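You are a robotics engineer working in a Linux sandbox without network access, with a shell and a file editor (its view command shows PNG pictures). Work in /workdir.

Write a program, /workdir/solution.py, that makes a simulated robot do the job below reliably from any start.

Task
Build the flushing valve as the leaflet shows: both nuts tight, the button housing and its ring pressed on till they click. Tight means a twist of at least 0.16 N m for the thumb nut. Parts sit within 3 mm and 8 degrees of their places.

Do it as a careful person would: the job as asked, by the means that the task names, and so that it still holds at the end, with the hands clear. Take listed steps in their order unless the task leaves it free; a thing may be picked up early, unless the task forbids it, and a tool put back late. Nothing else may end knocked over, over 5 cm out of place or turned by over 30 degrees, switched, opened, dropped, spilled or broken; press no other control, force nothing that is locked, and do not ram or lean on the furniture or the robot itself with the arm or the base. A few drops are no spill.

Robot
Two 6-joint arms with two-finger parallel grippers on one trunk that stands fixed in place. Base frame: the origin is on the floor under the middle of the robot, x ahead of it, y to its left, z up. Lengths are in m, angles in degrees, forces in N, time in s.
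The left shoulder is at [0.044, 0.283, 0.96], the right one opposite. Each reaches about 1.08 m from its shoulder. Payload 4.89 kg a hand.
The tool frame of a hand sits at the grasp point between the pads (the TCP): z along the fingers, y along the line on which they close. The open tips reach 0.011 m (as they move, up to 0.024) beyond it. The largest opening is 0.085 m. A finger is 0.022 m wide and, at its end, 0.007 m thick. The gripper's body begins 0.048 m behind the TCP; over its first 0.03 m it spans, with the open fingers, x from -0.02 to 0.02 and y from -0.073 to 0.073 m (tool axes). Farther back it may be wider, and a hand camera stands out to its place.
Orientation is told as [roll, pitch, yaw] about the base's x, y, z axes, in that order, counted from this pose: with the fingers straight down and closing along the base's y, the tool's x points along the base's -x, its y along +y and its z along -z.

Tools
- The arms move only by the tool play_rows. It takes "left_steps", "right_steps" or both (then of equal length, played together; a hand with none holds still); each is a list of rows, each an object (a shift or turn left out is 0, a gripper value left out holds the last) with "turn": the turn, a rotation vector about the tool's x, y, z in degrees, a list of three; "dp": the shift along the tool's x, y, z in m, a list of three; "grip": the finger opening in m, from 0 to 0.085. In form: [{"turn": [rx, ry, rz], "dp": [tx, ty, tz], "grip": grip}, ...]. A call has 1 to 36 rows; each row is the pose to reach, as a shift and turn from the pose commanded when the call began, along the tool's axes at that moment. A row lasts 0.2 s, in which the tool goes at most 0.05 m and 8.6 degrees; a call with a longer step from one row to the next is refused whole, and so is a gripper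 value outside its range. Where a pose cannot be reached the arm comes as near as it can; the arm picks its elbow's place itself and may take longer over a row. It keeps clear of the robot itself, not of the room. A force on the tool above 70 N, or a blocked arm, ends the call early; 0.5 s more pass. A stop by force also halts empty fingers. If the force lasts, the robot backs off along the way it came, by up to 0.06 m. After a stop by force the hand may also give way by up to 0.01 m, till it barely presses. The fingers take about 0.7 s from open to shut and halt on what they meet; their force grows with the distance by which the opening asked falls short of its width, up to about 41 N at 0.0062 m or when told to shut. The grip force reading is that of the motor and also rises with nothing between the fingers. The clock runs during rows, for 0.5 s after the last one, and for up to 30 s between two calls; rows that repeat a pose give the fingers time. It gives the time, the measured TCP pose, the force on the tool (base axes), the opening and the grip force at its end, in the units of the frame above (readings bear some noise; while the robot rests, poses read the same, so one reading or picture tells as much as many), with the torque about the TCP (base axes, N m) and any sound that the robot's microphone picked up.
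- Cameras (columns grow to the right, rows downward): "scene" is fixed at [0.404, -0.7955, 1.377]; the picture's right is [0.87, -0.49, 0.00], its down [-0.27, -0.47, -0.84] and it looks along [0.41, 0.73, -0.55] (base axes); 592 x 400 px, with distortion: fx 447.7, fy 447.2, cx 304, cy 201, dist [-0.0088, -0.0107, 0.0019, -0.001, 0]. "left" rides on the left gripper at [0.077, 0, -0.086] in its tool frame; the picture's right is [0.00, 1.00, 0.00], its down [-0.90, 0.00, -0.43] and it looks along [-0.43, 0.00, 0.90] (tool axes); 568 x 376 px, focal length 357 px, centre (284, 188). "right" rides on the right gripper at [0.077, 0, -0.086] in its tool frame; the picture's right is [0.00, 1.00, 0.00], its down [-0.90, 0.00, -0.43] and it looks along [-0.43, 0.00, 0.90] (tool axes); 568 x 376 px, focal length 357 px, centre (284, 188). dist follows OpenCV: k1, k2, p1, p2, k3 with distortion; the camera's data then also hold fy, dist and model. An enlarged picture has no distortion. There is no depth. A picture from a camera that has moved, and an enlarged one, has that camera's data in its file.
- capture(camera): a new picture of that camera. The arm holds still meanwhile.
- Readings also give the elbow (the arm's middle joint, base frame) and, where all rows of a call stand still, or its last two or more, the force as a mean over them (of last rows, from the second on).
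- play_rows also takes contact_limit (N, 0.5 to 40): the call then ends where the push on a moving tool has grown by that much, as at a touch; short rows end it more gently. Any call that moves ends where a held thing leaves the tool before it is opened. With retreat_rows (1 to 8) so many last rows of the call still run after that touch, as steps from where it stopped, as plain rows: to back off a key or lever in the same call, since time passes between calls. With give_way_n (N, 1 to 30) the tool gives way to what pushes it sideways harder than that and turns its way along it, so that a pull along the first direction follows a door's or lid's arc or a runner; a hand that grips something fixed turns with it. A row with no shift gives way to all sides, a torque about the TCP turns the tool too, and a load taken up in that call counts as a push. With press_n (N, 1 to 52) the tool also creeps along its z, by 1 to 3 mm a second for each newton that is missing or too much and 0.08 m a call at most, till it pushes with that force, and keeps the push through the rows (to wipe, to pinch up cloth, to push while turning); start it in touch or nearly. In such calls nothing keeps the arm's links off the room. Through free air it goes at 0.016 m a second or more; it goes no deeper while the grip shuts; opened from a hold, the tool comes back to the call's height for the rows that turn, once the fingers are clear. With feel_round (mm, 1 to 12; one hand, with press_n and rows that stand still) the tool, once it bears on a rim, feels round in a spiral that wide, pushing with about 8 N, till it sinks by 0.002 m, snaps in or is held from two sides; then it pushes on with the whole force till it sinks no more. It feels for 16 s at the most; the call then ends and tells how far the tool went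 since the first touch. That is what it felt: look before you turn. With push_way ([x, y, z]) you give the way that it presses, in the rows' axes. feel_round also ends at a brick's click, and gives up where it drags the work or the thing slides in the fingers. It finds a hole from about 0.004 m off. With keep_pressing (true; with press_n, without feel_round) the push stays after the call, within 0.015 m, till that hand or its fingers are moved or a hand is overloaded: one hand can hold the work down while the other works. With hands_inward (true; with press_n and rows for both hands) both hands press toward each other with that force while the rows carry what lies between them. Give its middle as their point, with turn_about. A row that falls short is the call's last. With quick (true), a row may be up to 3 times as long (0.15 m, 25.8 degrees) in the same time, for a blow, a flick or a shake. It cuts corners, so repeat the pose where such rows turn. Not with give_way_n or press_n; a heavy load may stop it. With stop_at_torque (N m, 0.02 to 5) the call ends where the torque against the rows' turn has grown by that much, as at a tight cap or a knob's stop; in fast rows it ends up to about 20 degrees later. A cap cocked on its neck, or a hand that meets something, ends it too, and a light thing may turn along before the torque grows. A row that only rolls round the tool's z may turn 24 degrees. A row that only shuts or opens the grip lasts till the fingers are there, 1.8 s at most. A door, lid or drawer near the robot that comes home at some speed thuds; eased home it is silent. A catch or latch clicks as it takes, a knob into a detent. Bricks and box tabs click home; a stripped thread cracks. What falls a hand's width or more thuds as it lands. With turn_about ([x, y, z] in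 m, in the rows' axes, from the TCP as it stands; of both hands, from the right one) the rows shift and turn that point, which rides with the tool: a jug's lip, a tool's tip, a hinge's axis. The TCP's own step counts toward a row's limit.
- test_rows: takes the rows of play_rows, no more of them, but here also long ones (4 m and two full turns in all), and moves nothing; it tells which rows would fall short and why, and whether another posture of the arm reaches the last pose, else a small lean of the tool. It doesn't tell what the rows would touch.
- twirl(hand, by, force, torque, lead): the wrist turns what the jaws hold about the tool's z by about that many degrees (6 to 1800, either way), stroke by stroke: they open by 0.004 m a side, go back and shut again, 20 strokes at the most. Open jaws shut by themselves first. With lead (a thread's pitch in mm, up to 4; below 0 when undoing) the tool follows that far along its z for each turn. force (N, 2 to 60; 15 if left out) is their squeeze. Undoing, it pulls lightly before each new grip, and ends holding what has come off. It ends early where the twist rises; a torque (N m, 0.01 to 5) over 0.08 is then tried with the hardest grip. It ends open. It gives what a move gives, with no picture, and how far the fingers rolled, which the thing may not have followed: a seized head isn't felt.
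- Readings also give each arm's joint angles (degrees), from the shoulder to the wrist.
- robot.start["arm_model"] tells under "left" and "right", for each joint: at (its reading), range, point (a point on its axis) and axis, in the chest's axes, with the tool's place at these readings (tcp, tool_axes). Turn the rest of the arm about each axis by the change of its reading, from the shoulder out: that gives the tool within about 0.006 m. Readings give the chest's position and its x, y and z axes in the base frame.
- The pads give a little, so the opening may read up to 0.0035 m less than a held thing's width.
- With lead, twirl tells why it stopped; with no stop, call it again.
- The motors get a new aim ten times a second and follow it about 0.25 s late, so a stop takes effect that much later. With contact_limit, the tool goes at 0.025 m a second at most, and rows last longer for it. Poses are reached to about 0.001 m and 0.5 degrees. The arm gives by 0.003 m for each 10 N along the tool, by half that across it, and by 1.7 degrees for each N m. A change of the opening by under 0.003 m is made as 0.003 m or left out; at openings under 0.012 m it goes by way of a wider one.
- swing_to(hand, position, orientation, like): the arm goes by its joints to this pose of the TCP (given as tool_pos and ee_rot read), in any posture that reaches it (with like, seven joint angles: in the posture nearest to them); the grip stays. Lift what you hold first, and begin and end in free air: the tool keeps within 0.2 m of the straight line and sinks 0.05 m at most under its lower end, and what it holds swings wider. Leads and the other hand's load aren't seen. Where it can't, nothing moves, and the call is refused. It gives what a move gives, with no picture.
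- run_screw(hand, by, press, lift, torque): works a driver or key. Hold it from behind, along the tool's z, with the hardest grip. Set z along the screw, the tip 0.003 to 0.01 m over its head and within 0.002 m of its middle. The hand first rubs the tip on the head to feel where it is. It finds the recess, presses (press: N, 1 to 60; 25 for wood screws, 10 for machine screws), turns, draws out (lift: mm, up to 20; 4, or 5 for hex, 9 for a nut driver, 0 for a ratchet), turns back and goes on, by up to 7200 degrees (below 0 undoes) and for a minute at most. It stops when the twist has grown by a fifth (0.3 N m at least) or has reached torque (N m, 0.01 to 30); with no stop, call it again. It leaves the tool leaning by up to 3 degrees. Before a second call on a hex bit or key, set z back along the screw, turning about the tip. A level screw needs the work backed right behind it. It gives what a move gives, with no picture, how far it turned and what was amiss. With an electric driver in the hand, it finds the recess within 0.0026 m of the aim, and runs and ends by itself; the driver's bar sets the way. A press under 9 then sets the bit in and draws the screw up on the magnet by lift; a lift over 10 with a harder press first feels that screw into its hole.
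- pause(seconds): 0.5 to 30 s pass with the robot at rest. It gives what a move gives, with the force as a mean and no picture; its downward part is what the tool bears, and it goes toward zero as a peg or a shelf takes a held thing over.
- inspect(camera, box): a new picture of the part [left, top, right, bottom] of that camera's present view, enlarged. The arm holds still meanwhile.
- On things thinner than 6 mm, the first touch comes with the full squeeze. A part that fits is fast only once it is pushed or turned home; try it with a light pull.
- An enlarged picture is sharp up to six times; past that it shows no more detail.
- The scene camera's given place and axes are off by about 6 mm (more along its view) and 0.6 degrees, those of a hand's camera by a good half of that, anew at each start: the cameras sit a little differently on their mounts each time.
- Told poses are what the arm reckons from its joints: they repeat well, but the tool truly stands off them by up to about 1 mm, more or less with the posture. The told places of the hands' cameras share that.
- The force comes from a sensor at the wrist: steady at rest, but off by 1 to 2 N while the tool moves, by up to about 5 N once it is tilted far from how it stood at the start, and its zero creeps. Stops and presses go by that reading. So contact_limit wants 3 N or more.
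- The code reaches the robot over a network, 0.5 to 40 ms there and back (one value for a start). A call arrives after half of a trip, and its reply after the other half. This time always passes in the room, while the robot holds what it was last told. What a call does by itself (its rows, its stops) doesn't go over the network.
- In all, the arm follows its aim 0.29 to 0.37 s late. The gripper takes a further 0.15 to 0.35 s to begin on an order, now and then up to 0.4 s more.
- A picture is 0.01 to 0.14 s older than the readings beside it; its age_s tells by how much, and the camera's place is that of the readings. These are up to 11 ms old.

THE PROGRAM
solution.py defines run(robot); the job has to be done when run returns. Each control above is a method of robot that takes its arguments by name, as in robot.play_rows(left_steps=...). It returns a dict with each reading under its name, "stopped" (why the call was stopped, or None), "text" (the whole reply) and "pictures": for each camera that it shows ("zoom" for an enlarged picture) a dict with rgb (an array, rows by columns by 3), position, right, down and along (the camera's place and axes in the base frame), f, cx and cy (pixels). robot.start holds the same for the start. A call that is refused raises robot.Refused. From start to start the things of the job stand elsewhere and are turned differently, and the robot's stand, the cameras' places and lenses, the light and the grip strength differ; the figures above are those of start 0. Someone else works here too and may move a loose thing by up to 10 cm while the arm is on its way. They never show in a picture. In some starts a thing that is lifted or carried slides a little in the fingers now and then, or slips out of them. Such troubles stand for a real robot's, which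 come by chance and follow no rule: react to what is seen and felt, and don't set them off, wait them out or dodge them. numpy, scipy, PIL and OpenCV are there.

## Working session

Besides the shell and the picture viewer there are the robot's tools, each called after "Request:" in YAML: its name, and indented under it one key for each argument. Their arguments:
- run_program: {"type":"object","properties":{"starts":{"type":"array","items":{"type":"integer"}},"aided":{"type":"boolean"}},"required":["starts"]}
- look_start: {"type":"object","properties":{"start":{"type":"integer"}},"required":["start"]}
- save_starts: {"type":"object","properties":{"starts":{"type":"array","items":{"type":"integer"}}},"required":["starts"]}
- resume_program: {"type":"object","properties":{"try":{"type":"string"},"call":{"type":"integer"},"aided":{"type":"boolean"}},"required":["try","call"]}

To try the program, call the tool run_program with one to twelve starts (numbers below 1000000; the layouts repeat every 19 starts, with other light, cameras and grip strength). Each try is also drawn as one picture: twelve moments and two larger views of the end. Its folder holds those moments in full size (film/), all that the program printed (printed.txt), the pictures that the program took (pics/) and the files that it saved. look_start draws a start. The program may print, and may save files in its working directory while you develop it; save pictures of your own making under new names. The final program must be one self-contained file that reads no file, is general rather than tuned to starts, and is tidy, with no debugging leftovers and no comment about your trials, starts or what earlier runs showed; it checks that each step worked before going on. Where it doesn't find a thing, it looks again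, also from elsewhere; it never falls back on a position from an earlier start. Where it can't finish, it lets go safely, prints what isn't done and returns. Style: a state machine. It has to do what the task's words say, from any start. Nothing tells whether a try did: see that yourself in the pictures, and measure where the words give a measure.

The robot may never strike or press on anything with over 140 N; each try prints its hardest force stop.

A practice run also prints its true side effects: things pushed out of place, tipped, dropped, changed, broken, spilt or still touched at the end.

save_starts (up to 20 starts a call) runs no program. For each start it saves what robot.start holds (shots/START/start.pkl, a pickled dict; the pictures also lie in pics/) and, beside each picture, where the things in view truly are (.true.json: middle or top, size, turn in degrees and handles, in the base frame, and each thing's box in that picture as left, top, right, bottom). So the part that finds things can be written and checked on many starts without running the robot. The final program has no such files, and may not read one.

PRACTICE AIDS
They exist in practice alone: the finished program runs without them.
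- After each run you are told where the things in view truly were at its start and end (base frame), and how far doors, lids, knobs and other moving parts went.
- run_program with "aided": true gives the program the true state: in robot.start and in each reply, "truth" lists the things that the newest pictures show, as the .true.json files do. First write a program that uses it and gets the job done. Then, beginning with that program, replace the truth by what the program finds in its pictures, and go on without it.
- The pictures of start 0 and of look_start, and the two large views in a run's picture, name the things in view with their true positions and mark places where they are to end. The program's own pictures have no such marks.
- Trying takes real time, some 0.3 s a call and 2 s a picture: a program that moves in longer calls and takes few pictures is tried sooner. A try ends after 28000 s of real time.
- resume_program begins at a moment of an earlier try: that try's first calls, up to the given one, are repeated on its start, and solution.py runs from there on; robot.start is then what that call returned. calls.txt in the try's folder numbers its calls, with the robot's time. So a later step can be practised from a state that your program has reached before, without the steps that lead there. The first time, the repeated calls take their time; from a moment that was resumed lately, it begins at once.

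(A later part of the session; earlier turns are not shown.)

```bash
cd /workdir; cat src/g_plan.py
```

```text
# ---------------------------------------------------------------- the leaflet's steps, and ways to hold the parts

ANY_YAW = tuple(range(0, 360, 15))


@dataclass(frozen=True)
class Grip:
    """The hand's yaws against the part and, in mm: the width between the pads, the height of the finger tips
    over the part's foot, the pads' middle along the part's x, how much wider the fingers come down,
    and the opening to which they close on a soft part."""
    yaws: tuple
    width: float
    tips: float
    x: float = 0
    spare: float = 18
    gentle: float = 0

    @property
    def opening(self):
        return (self.width + self.spare) * MM

    def in_hand(self, yaw, lean):
        """The part's pose in the tool's frame; the hand leans about the line on which it closes."""
        axes = tool_axes(yaw) @ turn(EY, lean)
        toward_corner = 7.7 * lean / 45
        on_finger = np.array([-toward_corner * MM, 0, finger_tip(self.width * MM)])
        on_part = np.array([self.x, 0, self.tips + (11 - toward_corner) * np.sin(np.radians(lean))]) * MM
        return inverse(pose(on_part - axes @ on_finger, axes))


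# A part is fitted with its first grip; the others only serve to move it on the table.
GRIPS = {
    "seal": [Grip(ANY_YAW, 26, 5.5, gentle=23.5)],
    "pipe": [Grip(ANY_YAW, 30, 83)],
    "large float": [Grip(ANY_YAW, 54, 18)],
    "small float": [Grip(ANY_YAW, 46, 4)],
    "bridge": [Grip((0, 180), 48, 1.5), Grip((90, 270), 46.7, 1.5, 34.6, 8), Grip((90, 270), 46.7, 1.5, -34.6, 8)],
    "nut": [Grip(ANY_YAW, 24.5, 8.5)],
    "housing": [Grip(ANY_YAW, 49, 22)],
    "small button": [Grip((90, 270), 15.6, 12, 12.2), Grip((0, 180), 39, 6, 6)],
    "large button": [Grip((0, 180), 40, 12, -7.5), Grip((90, 270), 23.6, 6, -8.2)],
    "ring": [Grip(ANY_YAW, 56, 1.5)],
}
SAME_YAWS = {"base": (0, 180), "bridge": (0, 180), "small button": (0,), "large button": (0,)}


@dataclass(frozen=True)
class Step:
    """A part, what it is aimed at and, in mm in the base's frame: the height at which its foot meets that,
    the height and the x of its seat, and how far over the seat it is let go."""
    kind: str
    guide: str
    entry: float
    z: float
    x: float = 0
    drop: float = 0

    @property
    def seat(self):
        return pose(np.array([self.x, 0, self.z]) * MM)


STEPS = [
    Step("seal", "pin", 84, 30),
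    Step("pipe", "pin", 84, 44),
    Step("large float", "pipe", 157, 56, drop=20),
    Step("small float", "pipe", 157, 90),
    Step("bridge", "base", 161, 137),
    Step("nut", "stud", 161, 147, x=45),
    Step("nut", "stud", 161, 147, x=-45),
    Step("housing", "pipe", 157, 149),
    Step("small button", "housing", 185, 175),
    Step("large button", "housing", 199, 175),
    Step("ring", "housing", 199, 174),
]


class Part(Body):
    def __init__(self, kind, where):
        super().__init__(SHAPES[kind], where)
        self.kind = kind

    @property
    def place(self):
        return self.pose[:3, 3]

    @property
    def outline(self):
        return apply(self.pose, self.shape.outline)

    @property
    def top(self):
        return self.outline[:, 2].max()

    @property
    def surface(self):
        return apply(self.pose, SURFACES[self.kind])


@dataclass
class Hold:
    """An arm's hold on a part."""
    arm: Arm
    part: Part
    grip: Grip
    in_hand: np.ndarray

    def tool_for(self, where):
        """The tool's pose that puts the part at this pose."""
        return where @ inverse(self.in_hand)


def footprint(*outlines):
    """The convex outline, seen from above, round all these points."""
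    return cv2.convexHull(np.vstack(outlines)[:, :2].astype(np.float32))


def distance_from(area, points):
    return min(-cv2.pointPolygonTest(area, (float(x), float(y)), True) for x, y in footprint(points)[:, 0])


# ---------------------------------------------------------------- what stands on the table, and plans made from it

class Bench:
    BUILD_RADIUS, PICK_RADIUS = 0.85, 0.90
    LEANS = (0, 15, 30, 45)

    def __init__(self, arms):
        self.arms = arms
        self.table = None
        self.base, self.loose, self.fitted = None, [], []

    @property
    def valve(self):
        return [self.base] + self.fitted

    @property
    def valve_top(self):
        return max(part.top for part in self.valve)

    def parts(self, but=()):
        return [part for part in self.valve + self.loose if part not in but]

    def obstacles(self, but=()):
        return np.vstack([np.zeros((0, 3))] + [part.surface for part in self.parts(but)])

    def move_valve(self, base_pose):
        change = base_pose @ inverse(self.base.pose)
        for part in self.valve:
            part.pose = change @ part.pose

    def builders(self, spot, spare=0.0):
        """The arms that can build the valve at this spot."""
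        return [arm for arm in self.arms if arm.distance_to(spot) <= self.BUILD_RADIUS - spare]

    def room_to_come_down(self, hold, where, obstacles):
        """How much room the open hand has on its way down to the part at this pose; below zero if out of reach."""
        arm, tool = hold.arm, hold.tool_for(where)
        over = hold.part.shape.outline[:, 2].max() - hold.grip.tips * MM + 5 * MM
        if not (arm.reaches(tool, 0.002) and arm.reaches(shifted(tool, over * EZ), 0.002)):
            return -1.0
        return min(arm.clearance(step, hold.grip.opening, obstacles) for step in arm.column(tool, 0.2))

    def ease(self, hold, where, obstacles):
        """A mark for taking or leaving the part at this pose; None if that can't be done."""
        room = self.room_to_come_down(hold, where, obstacles)
        if room < 6 * MM:
            return None
        posture = hold.arm.posture(hold.tool_for(where))
        return min(room, 0.02) - 2e-5 * abs(posture.roll) - 0.02 * posture.stretch

    def holds(self, part, arms, grips, lean):
        """The holds by which the part can be taken off the table, the easiest first."""
        obstacles = self.obstacles(but=[part])
        holds = [Hold(arm, part, grip, grip.in_hand(yaw, lean)) for arm in arms for grip in grips for yaw in grip.yaws]
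        marks = [self.ease(hold, part.pose, obstacles) for hold in holds]
        return [holds[i] for i in sorted((i for i, mark in enumerate(marks) if mark is not None), key=lambda i: -marks[i])]

    def hold_to_fit(self, step):
        """An upright hold by which an arm can carry a part straight to its seat, if there is one."""
        for part in self.loose:
            if part.kind == step.kind:
                for hold in self.holds(part, self.builders(self.base.place), GRIPS[part.kind][:1], 0):
                    if self.way_in(hold, step):
                        return hold
        return None

    def hold_to_shift(self, part, base_spot):
        """A hold that leans as little as may be, and a pose to which it can shift the part."""
        for grip, lean in product(GRIPS[part.kind], self.LEANS):
            for hold in self.holds(part, self.arms, [grip], lean)[:4]:
                where = self.free_place(hold, base_spot)
                if where is not None:
                    return hold, where
        raise Setback(f"no arm can shift the {part.kind}")

    def way_in(self, hold, step):
        """The part's pose at its seat that leaves the hand most room, and a tool pose from which to aim at it."""
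        arm, obstacles, ways = hold.arm, self.obstacles(but=[hold.part]), []
        radius = norm(hold.part.shape.outline[:, :2]).max()
        asides = [(0.02, 0.075, 0), (0.02, -0.075, 0)] if step.kind == "bridge" else [(radius + 0.012, 0, 0)]
        for yaw in SAME_YAWS.get(step.kind, ANY_YAW):
            seat = self.base.pose @ step.seat @ pose(axes=turn(EZ, yaw))
            seated = shifted(hold.tool_for(seat), step.drop * MM * EZ)
            over = shifted(hold.tool_for(seat), (self.valve_top + 0.018 - seat[2, 3]) * EZ)
            lookouts = [shifted(over, -(over[:3, :3] @ aside) * [1, 1, 0]) for aside in asides]
            lookouts = [lookout for lookout in lookouts if arm.reaches(lookout)]
            if lookouts and arm.reaches(seated) and arm.reaches(over):
                room = arm.clearance(seated, (hold.grip.width + 8) * MM, obstacles)
                ways.append((min(room, 0.008) - 1e-5 * abs(arm.posture(seated).roll), room, seat, lookouts[0]))
        ways = [way for way in ways if way[1] > 0.5 * MM]
        return max(ways, key=lambda way: way[0])[2:] if ways else None

    def base_way(self, spot):
        """The area that the base sweeps on its way to the spot."""
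        return footprint(self.base.outline, self.base.outline + spot - self.base.place)

    def in_the_way(self, spot):
        if norm(spot - self.base.place) < 5 * MM:
            return []
        way = self.base_way(spot)
        return [part for part in self.loose if distance_from(way, part.outline) < 0.02]

    def base_spot(self):
        """The spot within reach where building the valve takes the fewest extra moves."""
        def cost(spot):
            builders, blocking = self.builders(spot, 0.012), self.in_the_way(spot)
            far = [part for part in self.loose if part not in blocking
                   and all(arm.distance_to(part.place) > self.PICK_RADIUS for arm in builders)]
            way = norm(spot - self.base.place)
            return len(blocking) + len(far) + (way > 0) + 5 * way

        spots = [spot for spot in self.table.spots(self.base.place, 0.25, margin=0.09) if self.builders(spot, 0.012)]
        spots += [self.base.place] * bool(self.builders(self.base.place))
        if not spots:
            raise Setback("the table has no spot for the base within reach")
        return min(spots, key=cost)

    def free_place(self, hold, base_spot):
        """A pose near by at which the held part is out of the way and handy for an arm that builds."""
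        part, builders = hold.part, self.builders(base_spot)
        radius = norm(part.shape.outline[:, :2]).max()
        areas = [(footprint(other.outline), 0.03) for other in self.loose if other is not part]
        areas += [(self.base_way(base_spot), 0.03), (footprint(self.base.outline + base_spot - self.base.place), 0.05)]
        obstacles = self.obstacles(but=[part])
        facing = heading(part.pose[:3, 0])
        for spot in self.table.spots(part.place, 0.6, margin=radius + 0.03):
            if (any(arm.distance_to(spot) < self.PICK_RADIUS - 0.02 for arm in builders)
                    and all(distance_from(area, spot[None]) > radius + margin for area, margin in areas)):
                for yaw in (0, 30, -30, 60, -60, 90, -90):
                    where = pose(spot, turn(EZ, facing + yaw))
                    if self.room_to_come_down(hold, where, obstacles) > 0.012:
                        return where
        return None

    def base_holds(self, spot):
        """Holds on a post by which the base can be drawn to the spot, the roomiest first."""
        own, others = self.obstacles(but=self.loose), self.obstacles(but=self.valve)
        marked = []
        for arm, x, yaw, lean in product(self.arms, (45, -45), ANY_YAW, (30, 45, 60)):
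            grip = Grip((yaw,), 14, 50, x, 16)
            hold = Hold(arm, self.base, grip, grip.in_hand(yaw, lean))
            start = hold.tool_for(self.base.pose)
            end, before = shifted(start, spot - self.base.place), shifted(start, -0.09 * start[:3, 2])
            if all(arm.reaches(tool, 0.005) for tool in (before, start, end)):
                but_post = own[(norm((own - apply(self.base.pose, x * MM * EX))[:, :2]) > 8 * MM) | (own[:, 2] > start[2, 3] + 0.02)]
                room = min([arm.clearance(tool, grip.opening, but_post) for tool in arm.line(before, start, 0.03)]
                           + [arm.clearance(tool, grip.opening, own) for tool in arm.column(before, 0.2)]
                           + [arm.clearance(tool, grip.opening, others)
                              for tool in [*arm.column(before, 0.2), start, *arm.line(start, end), *arm.column(shifted(end, -0.09 * end[:3, 2]), 0.2)]])
                if room > 4 * MM:
                    marked.append((min(room, 0.012) - 1e-4 * lean - 0.02 * arm.posture(start).stretch, hold))
        return [hold for _, hold in sorted(marked, key=lambda entry: -entry[0])]
```

```bash
cd /workdir; cat src/h_job.py
```

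```text
# ---------------------------------------------------------------- the state machine

class State(Enum):
    SURVEY = auto()
    PLAN = auto()
    DRAW_BASE = auto()
    CALIBRATE = auto()
    PICK = auto()
    SET_DOWN = auto()
    AIM = auto()
    INSERT = auto()
    TIGHTEN = auto()
    PRESS = auto()
    LET_GO = auto()
    CHECK = auto()
    RECOVER = auto()
    FINISH = auto()


class Job:
    SETBACKS_PER_STEP = 3
    GOOD_SUPPORT = 0.5

    def __init__(self, robot):
        self.link = Link(robot)
        self.arms = [Arm(self.link, side) for side in ("left", "right")]
        self.bench = Bench(self.arms)
        self.setbacks = Counter()
        self.base_spot = None
        self.hold, self.holding = None, False
        self.set_down_at = None
        self.seat, self.lookout = None, None

    @property
    def step(self):
        return STEPS[len(self.bench.fitted)]

    def run(self):
        state = State.SURVEY
        while state:
            try:
                state = getattr(self, state.name.lower())()
            except Setback as setback:
                print(f"{state.name.lower()}: {setback}")
                self.setbacks[len(self.bench.fitted)] += 1
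                worn_out = self.setbacks[len(self.bench.fitted)] > self.SETBACKS_PER_STEP
                state = None if state is State.FINISH else State.FINISH if worn_out else State.RECOVER

    # ---- moving and looking

    def carried(self, arm):
        """What the arm has in its fingers, as a list."""
        if not (self.holding and self.hold.arm is arm):
            return []
        self.hold.part.pose = arm.tool @ self.hold.in_hand
        return [self.hold.part]

    def travel(self, arm, goal, gap=None):
        """Rises over all that stands near the way, crosses, and comes down to the goal."""
        for other in self.arms:
            if other is not arm and goal is not arm.rest and norm((other.tool - other.rest)[:3, 3]) > 0.02:
                self.travel(other, other.rest)
        start, carried = arm.tool, self.carried(arm)
        points = np.vstack([box_corners(finger_boxes(arm.gap if gap is None else min(gap, arm.gap)))]
                           + [apply(self.hold.in_hand, part.shape.outline) for part in carried])
        hang = max(-(points @ tool[2, :3]).min() for tool in (start, goal))
        flat = np.array([1, 1, 0])
        tops = [part.top for part in self.bench.parts(but=carried)
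                if segment_distance(part.outline * flat, start[:3, 3] * flat, goal[:3, 3] * flat + 1e-6) < 0.2]
        height = max(tops + [arm.table_z + 0.04]) + 0.016 + hang
        up, down = (arm.column(tool, max(0, height - tool[2, 3])) for tool in (start, goal))
        across = [arm.drawn_in(tool) for tool in arm.line(up[-1], down[-1], 0.12, 22)]
        arm.go(*up[1:], *across, *down[-2::-1], shift=0.03 if carried else arm.ROW_SHIFT, gap=gap)

    def locate(self, arm, part, window, turns=(0,)):
        """Fits a standing part in an enlarged picture, within the window (m) round where it is thought to be."""
        shot = arm.zoom(part.outline, window, self.carried(arm))
        guesses = [turned_about(part.pose, part.place, turn(EZ, angle)) for angle in turns]
        tilt = 0.2 if arm.calibrated else 0.6
        fit = match([shot], part.shape, guesses, window, (5, 5, 3, tilt, tilt, 5 if part.kind in SAME_YAWS else 0.1),
                    self.bench.parts(but=[part, *self.carried(arm)]))
        if fit.support < self.GOOD_SUPPORT:
            raise Setback(f"the {part.kind} is not where it was")
        return fit.pose

    def locate_valve(self, arm, window):
        self.bench.move_valve(level(self.locate(arm, self.bench.base, window, (0, 2, -2))))

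    def measure_in_hand(self):
        """Finds how the part sits in the fingers; it may have slid or swung between the pads."""
        arm, part = self.hold.arm, self.carried(self.hold.arm)[0]
        tool, spread = arm.tool, (2, 0.7, 2, 0.7, 5, 3 if part.kind in SAME_YAWS else 0.1)
        shot = arm.zoom(part.outline, 0.008)
        shape = part.shape
        if self.hold.grip.gentle:
            shape = shape.squashed(self.hold.in_hand[1, :3], min(1, (arm.gap / MM + 0.5) / self.hold.grip.width))
        pinch = apply(tool, EZ * (finger_tip(arm.gap) - 0.005))
        for slides, swings in (((0,), (0,)), ((0, 0.004, 0.008), (0, 8, -8, 16, -16, 25, -25))):
            guesses = [shifted(turned_about(part.pose, pinch, turn(tool[:3, 1], angle)), -slide * EZ)
                       for slide in slides for angle in swings]
            fit = match([shot], shape, guesses, 0.008, spread, frame=tool[:3, :3], tries=len(guesses) // 3 + 1)
            if fit.support > 0.7:
                break
        if fit.support < self.GOOD_SUPPORT:
            raise Setback(f"the {part.kind} is not seen in the fingers")
        self.hold.in_hand = inverse(tool) @ fit.pose

    def check_grip(self):
        if not -5.5 * MM < self.hold.arm.gap - self.hold.grip.width * MM < 1.5 * MM:
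            self.holding = False
            raise Setback(f"the {self.hold.part.kind} is not in the fingers")

    def open_and_rise(self, gap, height):
        """Lets go and rises till the finger tips are over this height."""
        arm = self.hold.arm
        self.carried(arm)
        arm.grip(gap)
        self.holding = False
        lowest = apply(arm.tool, box_corners(finger_boxes(gap)))[:, 2].min()
        arm.go(*arm.column(arm.tool, max(0.005, height - lowest))[1:], shift=0.02)

    # ---- the states

    def survey(self):
        raise NotImplementedError

    def plan(self):
        """Chooses what to do next: clear the way for the base, draw it near, shift a part, or fit one."""
        bench = self.bench
        if len(bench.fitted) == len(STEPS):
            return State.FINISH
        if self.base_spot is None:
            self.base_spot = bench.base_spot() if not (bench.fitted and bench.builders(bench.base.place)) else bench.base.place
        if norm((self.base_spot - bench.base.place)[:2]) < 0.015 and bench.builders(bench.base.place):
            self.base_spot = bench.base.place
            self.hold, self.set_down_at = bench.hold_to_fit(self.step), None
            if self.hold:
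                return State.PICK if self.hold.arm.calibrated else State.CALIBRATE
            to_shift = [part for part in bench.loose if part.kind == self.step.kind]
        else:
            to_shift = bench.in_the_way(self.base_spot)
            if not to_shift:
                return State.DRAW_BASE
        self.hold, self.set_down_at = bench.hold_to_shift(to_shift[0], self.base_spot)
        return State.PICK

    def draw_base(self):
        """Takes the base by a post and slides it to its spot."""
        bench = self.bench
        holds = bench.base_holds(self.base_spot)
        if not holds:
            raise Setback("no hand gets at a post of the base")
        self.hold = hold = holds[0]
        arm = hold.arm

        def backed_off(tool):
            return shifted(tool, -0.09 * tool[:3, 2])

        self.travel(arm, shifted(backed_off(hold.tool_for(bench.base.pose)), 0.03 * EZ), gap=OPEN)
        arm.pause()
        self.locate_valve(arm, 0.02)
        bench.move_valve(level(bench.base.pose, arm.table_z))
        grasp = hold.tool_for(bench.base.pose)
        arm.go(backed_off(grasp), gap=hold.grip.opening)
        arm.go(grasp, contact_limit=4)
        arm.grip(0)
        self.check_grip()
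        way = (self.base_spot - bench.base.place) * [1, 1, 0]
        slid = arm.move(shifted(arm.tool, way), contact_limit=25)
        bench.move_valve(level(arm.tool @ hold.in_hand, arm.table_z))
        arm.grip(hold.grip.opening)
        arm.go(backed_off(arm.tool), shift=0.02)
        arm.go(shifted(arm.tool, 0.03 * EZ), gap=OPEN)
        arm.pause()
        if not slid:
            raise Setback("the base did not slide freely")
        bench.move_valve(level(self.locate(arm, bench.base, 0.02, np.arange(-12, 13, 3)), arm.table_z))
        return State.PLAN

    def calibrate(self):
        """Finds how the hand's camera sits on its mount, from views of the base from all round."""
        arm, base, views = self.hold.arm, self.bench.base, []
        middle, ahead = apply(base.pose, 0.07 * EZ), heading(base.place - arm.shoulder)
        for roll, distance, lean in ((0, 0.25, 0), (0, 0.30, -15), (-70, 0.33, 0), (-140, 0.25, 0), (-70, 0.27, 25),
                                     (0, 0.33, 0), (70, 0.27, 25), (140, 0.32, 0), (70, 0.25, 0)):
            axes = tool_axes(ahead + roll) @ turn(EY, lean) @ arm.mount[:3, :3]
            tool = pose(middle - distance * axes[:, 2], axes) @ inverse(arm.mount)
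            tool = arm.drawn_in(shifted(tool, max(0, self.bench.valve_top + 0.035 - tool[2, 3]) * EZ))
            if arm.reaches(tool):
                self.travel(arm, tool, gap=OPEN)
                arm.pause()
                found = self.locate(arm, base, 0.015, (0, 2, -2))
                views.append((arm.tool, inverse(arm.tool @ arm.mount) @ found))
                self.bench.move_valve(level(found))
        mount, found, miss = solve_mount(views, arm.mount, level(base.pose, arm.table_z))
        if miss > 0.7 * MM:
            raise Setback("the views of the base don't agree")
        arm.mount, arm.table_z, arm.calibrated = mount, found[2, 3], True
        self.bench.move_valve(level(found))
        return State.PLAN

    def pick(self):
        """Looks at the part from close by, comes down round it, looks again and takes it."""
        hold = self.hold
        arm, part = hold.arm, hold.part
        turns = (0, 8, -8) if part.kind in SAME_YAWS else (0,)
        over = part.top - part.place[2] - hold.grip.tips * MM
        self.travel(arm, arm.drawn_in(shifted(hold.tool_for(part.pose), (over + 0.035) * EZ)), gap=hold.grip.opening)
        arm.pause()
        part.pose = level(self.locate(arm, part, 0.02, turns), arm.table_z)
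        arm.go(shifted(hold.tool_for(part.pose), (over + 0.006) * EZ))
        arm.go(hold.tool_for(part.pose), contact_limit=5)
        part.pose = level(self.locate(arm, part, 0.005), arm.table_z)
        arm.settle_at(hold.tool_for(part.pose))
        hold.in_hand = inverse(arm.tool) @ part.pose
        arm.grip(hold.grip.gentle * MM)
        self.holding = True
        self.check_grip()
        arm.go(arm.drawn_in(shifted(arm.tool, 0.02 * EZ)), shift=0.01)
        self.check_grip()
        return State.AIM if self.set_down_at is None else State.SET_DOWN

    def set_down(self):
        """Puts the held part on a free place of the table."""
        hold = self.hold
        arm, place = hold.arm, level(self.set_down_at, hold.arm.table_z)
        self.travel(arm, arm.drawn_in(shifted(hold.tool_for(place), 0.04 * EZ)))
        arm.pause()
        self.check_grip()
        self.measure_in_hand()
        arm.move(shifted(hold.tool_for(place), 0.015 * EZ), shifted(hold.tool_for(place), -0.005 * EZ), shift=0.003, contact_limit=4)
        if self.carried(arm)[0].place[2] > arm.table_z + 0.006:
            raise Setback(f"the {hold.part.kind} met something over the table")
        self.open_and_rise(hold.grip.opening, hold.part.top + 0.03)
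        arm.pause()
        hold.part.pose = level(self.locate(arm, hold.part, 0.01), arm.table_z)
        return State.PLAN

    def guide(self):
        """The body at which the part of this step is aimed."""
        if self.step.guide in RODS:
            return Body(RODS[self.step.guide], self.bench.base.pose @ pose(self.step.x * MM * EX))
        return next(part for part in self.bench.valve if part.kind == self.step.guide)

    def aim(self):
        """Measures the part in the fingers and its seat from one and the same pose beside the seat."""
        hold, bench, step = self.hold, self.bench, self.step
        arm = hold.arm
        for _ in range(3):
            way = bench.way_in(hold, step)
            if way is None:
                raise Setback(f"the {step.kind} can't be fitted as it is held")
            seat_on_base, self.lookout = inverse(bench.base.pose) @ way[0], way[1]
            self.travel(arm, self.lookout)
            arm.pause()
            self.check_grip()
            self.measure_in_hand()
            self.locate_valve(arm, 0.012)
            if angle_between(self.carried(arm)[0].pose[:3, 2], EZ) < 2:
                break
        self.seat = bench.base.pose @ seat_on_base
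        guide = self.guide()
        if guide is not bench.base:
            rim = apply(guide.pose, guide.shape.outline)
            shot = arm.zoom(rim[rim[:, 2] > rim[:, 2].max() - 0.02], 0.006, self.carried(arm))
            fit = match([shot], guide.shape, [guide.pose], 0.002, (1, 1, 1, 0.05, 0.05, 0.1),
                        [part for part in bench.fitted if part is not guide])
            if fit.support < self.GOOD_SUPPORT:
                raise Setback(f"the {step.guide} is not seen clearly")
            self.seat = pose(np.append(fit.pose[:2, 3], self.seat[2, 3]), self.seat[:3, :3])
        return State.INSERT

    def over_seat(self):
        """How far the held part is over its seat."""
        return self.carried(self.hold.arm)[0].place[2] - self.seat[2, 3]

    def insert(self):
        """Brings the part over its seat and lowers it till it gets there or bears on something."""
        arm, step = self.hold.arm, self.step
        seated = self.hold.tool_for(self.seat)
        entry = shifted(seated, (step.entry - step.z + 3) * MM * EZ)
        arm.go(shifted(seated, (arm.tool[2, 3] - seated[2, 3]) * EZ), shift=0.015)
        arm.go(entry, contact_limit=5)
        arm.settle_at(entry)
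        arm.move(shifted(seated, (step.drop or -3) * MM * EZ), shift=0.003, contact_limit=5)
        self.check_grip()
        if step.kind == "nut":
            return State.TIGHTEN
        if step.kind in ("housing", "ring"):
            return State.PRESS
        if self.over_seat() > (step.drop + 3.5) * MM:
            raise Setback(f"the {step.kind} caught on its way in")
        return State.LET_GO

    def tighten(self):
        arm = self.hold.arm
        for _ in range(4):
            reply = self.link.call("twirl", hand=arm.side, by=1800, force=15, torque=0.22, lead=1.25)
            print(reply["text"], [key for key in reply if key not in self.link.robot.start])
            if reply["stopped"]:
                break
        return State.LET_GO

    def press(self):
        arm = self.hold.arm
        reply = arm.play([{}] * 10, press_n=48)
        print(reply["text"][:300], self.over_seat())
        return State.LET_GO

    def let_go(self):
        self.open_and_rise((self.hold.grip.width + 8) * MM, max(self.bench.valve_top, self.hold.part.top) + 0.025)
        return State.CHECK

    def check(self):
        """Looks whether the part sits in its place."""
        bench, arm, part = self.bench, self.hold.arm, self.hold.part
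        part.pose = self.seat
        arm.go(shifted(arm.tool, 0.005 * EZ), gap=OPEN)
        arm.pause()
        part.pose = level(self.locate(arm, part, 0.003))
        if norm(part.place - self.seat[:3, 3]) > 4 * MM:
            raise Setback(f"the {part.kind} is not in its place")
        bench.loose.remove(part)
        bench.fitted.append(part)
        return State.PLAN

    def recover(self):
        if self.holding:
            raise NotImplementedError
        self.base_spot = None
        return State.SURVEY

    def finish(self):
        for arm in self.arms:
            self.travel(arm, arm.rest)
        return None


def run(robot):
    Job(robot).run()
```

```bash
cd /workdir; for f in dev/hooks.py dev/truth.py dev/aided.py dev/t2.py dev/viz.py dev/show.py dev/show.sh dev/run.sh dev/build.sh dev/dims.py; do echo "### $f"; cat $f; done; ls runs; ls runs/011_start4; cat runs/011_start4/log.txt | cut -c1-200 | tail -60
```

```text
### dev/hooks.py

import pickle as _pk, time as _time
_LOG=[]; _SHOTS=[]; _JOB=[None]
def say(*a):
    t=_JOB[0].link.readings.get('t',0) if _JOB[0] else 0
    _LOG.append(f'[{t:6.1f} #{_N[0]}] '+' '.join(str(x) for x in a)); open('log.txt','a').write(_LOG[-1]+'\n')
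_N=[0]
_call=Link.call
def _logged_call(self,control,**kw):
    _N[0]+=1
    r=_call(self,control,**kw)
    if control not in('capture','inspect'):
        side=kw.get('hand') or ('left' if 'left_steps' in kw else 'right' if 'right_steps' in kw else None)
        extra={k:v for k,v in kw.items() if 'steps' not in k and k not in('seconds',)}
        snd=[f'{k}={v}' for k,v in r.items() if 'sound' in k or 'heard' in k]
        if r.get('stopped') or snd or control=='twirl' or 'press_n' in kw:
            say('   ',control,extra,'stopped=',str(r.get('stopped'))[:95],snd,'F',r.get(f'{side}_contact_force'),'T',r.get(f'{side}_ft_torque'),'z',r.get(f'{side}_tool_pos'),'gap',r.get(f'{side}_finger_gap'))
    return r
Link.call=_logged_call
_match=match
def _name(shape): return next((k for k,v in {**SHAPES,**RODS}.items() if v.solids is shape.solids),'?')
def match(shots,shape,guesses,window,spread,others=(),**kw):
    f=_match(shots,shape,guesses,window,spread,others,**kw)
    d=(f.pose[:3,3]-guesses[0][:3,3])/MM; r=turn_vector(f.pose[:3,:3]@guesses[0][:3,:3].T)
    n=len(_SHOTS); s=shots[0]
    say(f'    fit{n} {_name(shape)} sup {f.support:.2f} n {f.count} d {np.round(d,1)} r {np.round(r,1)} at {np.round(f.pose[:3,3]/MM,1)}')
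    _SHOTS.append(dict(rgb=s.rgb,f=s.f,cx=s.centre[0]+.5,cy=s.centre[1]+.5,camera=s.camera,kind=_name(shape),pose=f.pose,guess=guesses[0],support=f.support,
        others=[(_name(o.shape),o.pose) for o in list(others)+s.blockers[1:]],tool=s.blockers[0].pose if s.blockers else None,gap=getattr(s,'gap',None),tag=f'{_name(shape)} {f.support:.2f}',
        window=window,spread=spread,guesses=guesses,kw=kw))
    return f
_mk=Arm._shot
def _mk2(self,picture,held):
    s=_mk(self,picture,held); s.gap=self.gap; return s
Arm._shot=_mk2
_solve=solve_mount
def solve_mount(views,mount,target):
    m,f,miss=_solve(views,mount,target); d=inverse(CAMERA_MOUNT)@m
    say('    mount',len(views),np.round(d[:3,3]/MM,2),np.round(turn_vector(d[:3,:3]),2),'base',np.round(f[:3,3]/MM,1),np.round(f[:3,2],4),'miss',round(miss/MM,2))
    return m,f,miss
def _wrap(name):
    def w(self):
        h=self.hold
        say(name.upper(),(f'{h.part.kind} {h.arm.side}' if h and name not in('plan','survey') else ''))
        try: return getattr(super(Dev,self),name)()
        except Setback as e: say('  SETBACK',e); raise
    return w
class Dev(Job):
    def check_grip(self):
        a=self.hold.arm; say(f'    grip {a.gap/MM:.1f} of {self.hold.grip.width} force',a._read('grasp_force')); return super().check_grip()
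    def over_seat(self):
        o=super().over_seat(); say(f'    over seat {o/MM:.2f}  F',self.hold.arm.force); return o
for _s in State: setattr(Dev,_s.name.lower(),_wrap(_s.name.lower()))
def run(robot):
    _JOB[0]=job=Dev(robot)
    try: job.run()
    finally: _pk.dump(_SHOTS,open('shots.pkl','wb'))
### dev/truth.py

TRUE_KINDS={"flushing valve base":"base","valve seal":"seal","overflow pipe":"pipe","large float":"large float","small float":"small float","valve bridge":"bridge","large button":"large button","small button":"small button","thumb nut":"nut","button housing":"housing","button ring":"ring"}
def true_parts(things):
    out=[]
    for t in things:
        k=TRUE_KINDS.get(t['name'])
        if not k: continue
        R=turn(EZ,t['yaw'] if k in SAME_YAWS else 0); c=np.array([t['centre'][0],t['centre'][1],t['foot_top_z'][0]])
        if k=='small button': c=c-R@EX*0.0122
        if k=='large button': c=c+R@EX*0.0082
        out.append(Part(k,pose(c,R)))
    return out
class BoxTable:
    def __init__(s,parts):
        P=np.array([p.place for p in parts]); s.lo=P.min(0)[:2]-0.05; s.hi=P.max(0)[:2]+0.05
    def spots(s,near,within,margin):
        g=np.array([(x,y,TABLE_Z) for x in np.arange(s.lo[0]+margin,s.hi[0]-margin,0.015) for y in np.arange(s.lo[1]+margin,s.hi[1]-margin,0.015)])
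        d=norm(g-near); return list(g[np.argsort(d)][:int((d<within).sum())])
### dev/aided.py

def _true_survey(self):
    b=self.bench
    things=list(self.link.robot.start.get('truth',[]))
    if b.base is not None:
        for a in self.arms: self.travel(a,a.rest,gap=OPEN)
        things=self.link.call('capture',camera='scene')['truth']
    P=true_parts(things); rng=np.random.default_rng(0)
    for p in P: p.pose=shifted(p.pose,np.append(rng.normal(0,0.002,2),0))
    base=[p for p in P if p.kind=='base'][0]
    if b.base is None: b.base=base; b.table=BoxTable(P)
    else: b.move_valve(base.pose)
    b.loose=[p for p in P if p.kind!='base' and p.place[2]<0.75]
    say('   ',len(b.loose),'loose')
    return State.PLAN
Job.survey=_true_survey
### dev/t2.py
import pickle,json,glob,sys,time
class FakeRobot:
    Refused=RuntimeError
    def __init__(s,k): s.start=pickle.load(open(f'/workdir/shots/{k}/start.pkl','rb'))
def layout(k):
    seen=[]
    for f in glob.glob(f'/workdir/shots/{k}/pics/*.true.json'):
        for t in json.load(open(f))['things']:
            if not any(t['name']==u['name'] and t['centre']==u['centre'] for u in seen): seen.append(t)
    return true_parts(seen)
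def dry(k,parts=None):
    t0=time.time()
    link=Link(FakeRobot(k)); arms=[Arm(link,s) for s in('left','right')]; b=Bench(arms)
    P=parts or layout(k); b.base=[p for p in P if p.kind=='base'][0]; b.loose=[p for p in P if p.kind!='base']; b.table=BoxTable(P)
    log=[f'n={len(P)}']
    def lean(h): return int(round(angle_between(h.in_hand[:3,2],-EZ)))
    try:
        spot=b.base_spot(); log.append(f'drag {np.round((spot-b.base.place)[:2]*1000)} {[a.side[0] for a in b.builders(spot)]}')
        for p in b.in_the_way(spot):
            h,w=b.hold_to_shift(p,spot); log.append(f'clear {p.kind}:{h.arm.side[0]}{lean(h)} {norm(w[:3,3]-p.place)*100:.0f}cm'); p.pose=w
        if norm(spot-b.base.place)>0:
            H=b.base_holds(spot); log.append(f'holds {len(H)} lean {lean(H[0]) if H else None}')
            b.move_valve(shifted(b.base.pose,spot-b.base.place))
        for st in STEPS:
            for _ in range(3):
                h=b.hold_to_fit(st)
                if h: break
                p=[p for p in b.loose if p.kind==st.kind][0]
                h,w=b.hold_to_shift(p,b.base.place); log.append(f'shift {p.kind}:{h.arm.side[0]}{lean(h)} g{GRIPS[p.kind].index(h.grip)} {norm(w[:3,3]-p.place)*100:.0f}cm'); p.pose=w; h=None
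            if not h: log.append(f'FAIL {st.kind}'); h=Hold(arms[0],p,None,None); seat=b.base.pose@st.seat
            else: seat,_=b.way_in(h,st)
            b.loose.remove(h.part); h.part.pose=seat; b.fitted.append(h.part)
    except Setback as e: log.append(f'SETBACK {e}')
    print(k,'; '.join(log),f'{time.time()-t0:.1f}s',flush=True)
if __name__=='__main__':
    for k in eval(sys.argv[1]): dry(k)
### dev/viz.py
def overlay(shot, bodies, others=(), text=''):
    im=np.ascontiguousarray(shot.rgb.copy())
    for b in bodies:
        pts,pix,nor=shot.visible_edges(b,[o for o in list(others)+list(bodies) if o is not b])
        if not len(pts): continue
        sc=shot.scale(pts); off,st=shot.edges_near(pix,nor,max(2.0,0.3*MM*np.median(sc)))
        ok=(st>EDGE_STRENGTH)&(np.abs(off)<np.maximum(1,0.3*MM*sc))
        for p,o in zip(pix,ok): cv2.circle(im,tuple(int(x) for x in np.rint(p*8)),8,(0,255,255) if o else (255,0,255),-1,cv2.LINE_AA,3)
    if text: cv2.putText(im,text,(4,im.shape[0]-6),cv2.FONT_HERSHEY_SIMPLEX,0.5,(0,0,0),3); cv2.putText(im,text,(4,im.shape[0]-6),cv2.FONT_HERSHEY_SIMPLEX,0.5,(255,255,255),1)
    return im
### dev/show.py
import pickle,sys
sys.path.insert(0,'/workdir/dev')
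from mont import mont
ALL={**SHAPES,**RODS}
def load(run): return pickle.load(open(f'/workdir/runs/{run}/shots.pkl','rb'))
def shot_of(e): return Shot(e,e['camera'],[Body(finger_shape(e['gap']),e['tool'])] if e.get('gap') is not None else [])
def others_of(e): return [Body(ALL[k],p) for k,p in e['others'] if k in ALL]
if __name__=='__main__':
    S=load(sys.argv[1]); idx=[i for i in eval(sys.argv[2]) if i<len(S)]; cols=int(sys.argv[3]) if len(sys.argv)>3 else 3; sc=float(sys.argv[4]) if len(sys.argv)>4 else 1
    raw=len(sys.argv)>5
    ims=[S[i]['rgb'] if raw else overlay(shot_of(S[i]),[Body(ALL[S[i]['kind']],S[i]['pose'])],others_of(S[i])) for i in idx]
    mont(ims,cols,'/tmp/m.png',[f"{i} {S[i]['tag']}" for i in idx],sc)
### dev/show.sh
#!/bin/bash
# dev/show.sh RUN 'range(..)' cols scale [raw] -> /tmp/m.png
cd /workdir; cat src/*.py dev/viz.py dev/show.py > /tmp/show.py; python3 /tmp/show.py "$@"
### dev/run.sh
#!/bin/bash
# dev/run.sh script.py args : runs script with src + dev helpers
cd /workdir; f=$1; shift; (cat src/*.py dev/viz.py dev/truth.py dev/dims.py; sed '/^if __name__/,$d' dev/show.py; cat $f) > /tmp/_run_$$.py; python3 /tmp/_run_$$.py "$@"; rm /tmp/_run_$$.py
### dev/build.sh
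#!/bin/bash
# usage: dev/build.sh [extra files...]  -> solution.py
cd /workdir; cat src/*.py "$@" > solution.py; python3 -c "compile(open('solution.py').read(),'s','exec')"
### dev/dims.py
def groups(shape):
    """split model edge points into consecutive primitives"""
    P=shape.points; T=shape.tangents; out=[]; start=0
    for i in range(1,len(P)+1):
        if i==len(P) or norm(P[i]-P[i-1])>2.3*MM or abs(P[i,2]-P[i-1,2])>1e-6 and abs(T[i,2])<0.5 or T[i]@T[i-1]<0.8 or abs((P[i]-P[i-1])@np.cross(T[i-1],EZ))>0.45*MM:
            out.append(np.arange(start,i)); start=i
    return out
def measure(entries,shape,reach=1.5):
    for g in groups(shape):
        P,T=shape.points[g],shape.tangents[g]
        if abs(T[0,2])>0.5 or len(g)<4: continue
        out=np.cross(T,EZ); A=[];b=[];W=[]
        for shot,body,others in entries:
            pts=apply(body.pose,P); tan=T@body.pose[:3,:3].T; o=out@body.pose[:3,:3].T
            keep=shot.shows(shot.project(pts),4)
            for bl in [body,*others,*shot.blockers]:
                if keep.any(): keep[keep]=~bl.hides(pts[keep],shot.eye)
            if keep.sum()<2: continue
            pts,tan,o=pts[keep],tan[keep],o[keep]; pix=shot.project(pts)
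            n=unit(shot.project(pts+tan*MM)-pix)[:,::-1]*[1,-1]; sc=shot.scale(pts)
            off,st=shot.edges_near(pix,n,max(2,reach*MM*np.median(sc)))
            A.append(np.stack([((shot.project(pts+o*MM)-pix)*n).sum(1),((shot.project(pts+body.pose[:3,2]*MM)-pix)*n).sum(1)],1)/(sc*MM)[:,None]); b.append(off/sc/MM); W.append(np.clip(st/2-0.7,0,1))
        straight=np.ptp(T,axis=0).max()<1e-6
        if straight: desc=f'line d={abs(P[0]@out[0])/MM:5.1f}'
        else:
            r=norm(P[1]-P[0])/norm(T[1]-T[0]); c=P[0]-out[0]*r; desc=f'circ r={r/MM:5.1f} at {c[0]/MM:4.0f}'
        if not A: print(f'  {desc} z={P[0,2]/MM:6.1f} unseen'); continue
        A,b,W=map(np.concatenate,(A,b,W)); x=np.zeros(2)
        for noise in (1,1,.6,.4,.3,.2,.15,.15,.15):
            w=W/(1+((b-A@x)/noise)**2); H=A.T*w@A+np.eye(2)*0.02; x=np.linalg.solve(H,A.T@(w*b))
        sd=np.sqrt(np.diag(np.linalg.inv(H)))*0.3
        print(f'  {desc} z={P[0,2]/MM:6.1f}  n={len(b):4d} in={(W*(abs(b-A@x)<0.2)).sum()/len(b):.2f}  dr={x[0]:+.2f}±{sd[0]:.2f} dz={x[1]:+.2f}±{sd[1]:.2f}')
002_start0
003_start0
004_start6
005_start6
006_start6
007_start6
008_start13
008_start15
009_start4
010_start4
011_start4
012_start12
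013_start0
013_start12
013_start17
013_start3
013_start4
013_start9
calls.txt
film
film.png
log.txt
pics
printed.txt
shots.pkl
solution.py
[ 567.3 #255] LET_GO nut right
[ 570.4 #257] CHECK nut right
[ 572.9 #260]     fit59 nut sup 0.99 n 108 d [-1.2 -0.   0.7] r [-0.  0.  0.] at [737.3 -11.3 886.9]
[ 572.9 #260] PLAN 
[ 572.9 #260] PICK nut right
[ 578.4 #263]     fit60 nut sup 0.96 n 109 d [-1.1 -1.9  1.5] r [-0.  0.  0.] at [ 741.7 -126.8  741.5]
[ 580.7 #266]     fit61 nut sup 0.97 n 108 d [0.3 0.2 2.3] r [-0.  0.  0.] at [ 741.9 -126.6  741.4]
[ 584.7 #270]     grip 23.9 of 24.5 force 35.7
[ 586.0 #271]     grip 23.9 of 24.5 force 35.2
[ 586.0 #271] AIM nut right
[ 591.2 #273]     grip 23.9 of 24.5 force 35.5
[ 591.2 #274]     fit62 nut sup 0.97 n 75 d [ 1.  -0.5  1.5] r [ 0.  -0.2  0. ] at [843.7 -43.9 923.1]
[ 591.2 #275]     fit63 base sup 0.93 n 219 d [-1.   0.8  0.5] r [0.1 0.1 0.3] at [777.7 -30.6 739.7]
[ 591.2 #276]     fit64 stud sup 1.00 n 46 d [ 0.3 -0.2  0.1] r [0. 0. 0.] at [818.4 -50.5 739.8]
[ 591.2 #276] INSERT nut right
[ 598.1 #281]     play_rows {'contact_limit': 5} stopped= stopped in row 7 (right hand): the force on the tool changed by as much as was asked; the comma [] F [0.5, -0.3, 0.6] T [0.02, -0.03, 0.02] z 
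[ 598.1 #281]     grip 23.9 of 24.5 force 36.1
[ 598.1 #281] TIGHTEN nut right
[ 663.8 #282]     twirl {'hand': 'right', 'by': 1800, 'force': 15, 'torque': 0.22, 'lead': 1.25} stopped= None [] F [0.6, -1.1, 0.8] T [0.13, 0.07, 0.02] z [0.8187, -0.0514, 0.9206] gap 0.0373
[ 727.7 #283]     twirl {'hand': 'right', 'by': 1800, 'force': 15, 'torque': 0.22, 'lead': 1.25} stopped= None [] F [1.1, -0.3, 1.1] T [0.02, 0.16, 0.02] z [0.8186, -0.0518, 0.9172] gap 0.0373
[ 762.7 #284]     twirl {'hand': 'right', 'by': 1800, 'force': 15, 'torque': 0.22, 'lead': 1.25} stopped= the twist at the wrist rose to the torque asked for [] F [0.9, -0.8, -0.1] T [0.11, 0.12, 0.0]
[ 762.7 #284] LET_GO nut right
[ 765.7 #286] CHECK nut right
[ 768.3 #289]     fit65 nut sup 0.98 n 108 d [-0.4 -1.2  0.2] r [-0.  0.  0.] at [818.  -51.7 887. ]
[ 768.3 #289] PLAN 
[ 768.3 #289] PICK housing right
[ 773.3 #292]     fit66 housing sup 0.68 n 511 d [-0.6 -2.4  1.4] r [0. 0. 0.] at [ 671.1 -371.7  741.4]
[ 775.8 #295]     fit67 housing sup 0.77 n 514 d [-0.2  0.   2.8] r [0. 0. 0.] at [ 670.9 -371.6  741.9]
[ 780.6 #299]     grip 48.8 of 49 force 36.4
[ 781.9 #300]     grip 48.8 of 49 force 35.4
[ 781.9 #300] AIM housing right
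[ 789.8 #303]     grip 48.8 of 49 force 35.4
[ 789.8 #304]     fit68 housing sup 0.83 n 499 d [-0.5 -0.5  2.9] r [-0.1  0.5 -0. ] at [811.3 -19.8 925.6]
[ 789.8 #305]     fit69 base sup 0.93 n 243 d [ 0.1 -1.2 -0.3] r [-0.   0.  -0.7] at [777.8 -31.8 739.4]
[ 789.8 #306]     fit70 pipe sup 0.96 n 112 d [-0.1 -0.1  0.2] r [-0.  0.  0.] at [777.5 -31.2 786.2]
[ 789.8 #306] INSERT housing right
[ 797.6 #312]     grip 48.8 of 49 force 35.6
[ 797.6 #312] PRESS housing right
[ 800.3 #313]     play_rows {'press_n': 48} stopped= None ['heard=snap'] F [-0.1, -3.3, 34.6] T [0.16, 0.08, 0.06] z [0.7792, -0.0305, 0.9084] gap 0.0483
[ 800.3 #313]     over seat -20.35  F [-0.1 -3.3 34.6]
[ 800.3 #313] LET_GO housing right
[ 803.9 #315] CHECK housing right
[ 806.5 #318]     fit71 housing sup 0.75 n 514 d [ 0.1  0.1 -1.4] r [0. 0. 0.] at [777.5 -31.  887. ]
[ 806.5 #318] PLAN 
[ 806.5 #318] PICK small button right
[ 811.2 #321]     fit72 small button sup 0.98 n 132 d [ 2.2  2.8 -1.1] r [-0.  -0.  -0.6] at [ 947.8 -341.3  738.9]
[ 813.6 #324]     fit73 small button sup 0.92 n 131 d [ 0.2  0.5 -0.2] r [ 0.   0.  -0.2] at [ 948.  -340.8  738.9]
[ 817.9 #328]     grip 15.6 of 15.6 force 35.5
[ 819.2 #329]     grip 15.6 of 15.6 force 35.8
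[ 819.2 #329] AIM small button right
[ 829.2 #332]     grip 15.6 of 15.6 force 35.7
[ 829.2 #333]     fit74 small button sup 0.93 n 88 d [0.5 0.  0.2] r [ 0.6 -0.1 -1.4] at [763.4 -61.2 940.9]
[ 829.2 #334]     fit75 base sup 0.90 n 251 d [1.1 0.4 0.6] r [-0.  -0.1 -0.2] at [778.9 -31.4 740. ]
[ 829.2 #335]     fit76 housing sup 0.84 n 463 d [-0.8 -0.4 -0.8] r [ 0. -0. -0.] at [777.8 -31.  886.8]
[ 829.2 #335] INSERT small button right
[ 836.4 #341]     play_rows {'contact_limit': 5} stopped= stopped in row 5 (right hand): the force on the tool changed by as much as was asked; the comma [] F [0.4, -2.1, 0.5] T [0.23, 0.12, 0.01] z [
[ 836.4 #341]     grip 15.6 of 15.6 force 36.0
[ 836.4 #341]     over seat 4.88  F [ 0.4 -2.1  0.5]
[ 836.4 #341]   SETBACK the small button caught on its way in
[ 836.4 #341] RECOVER small button right
```

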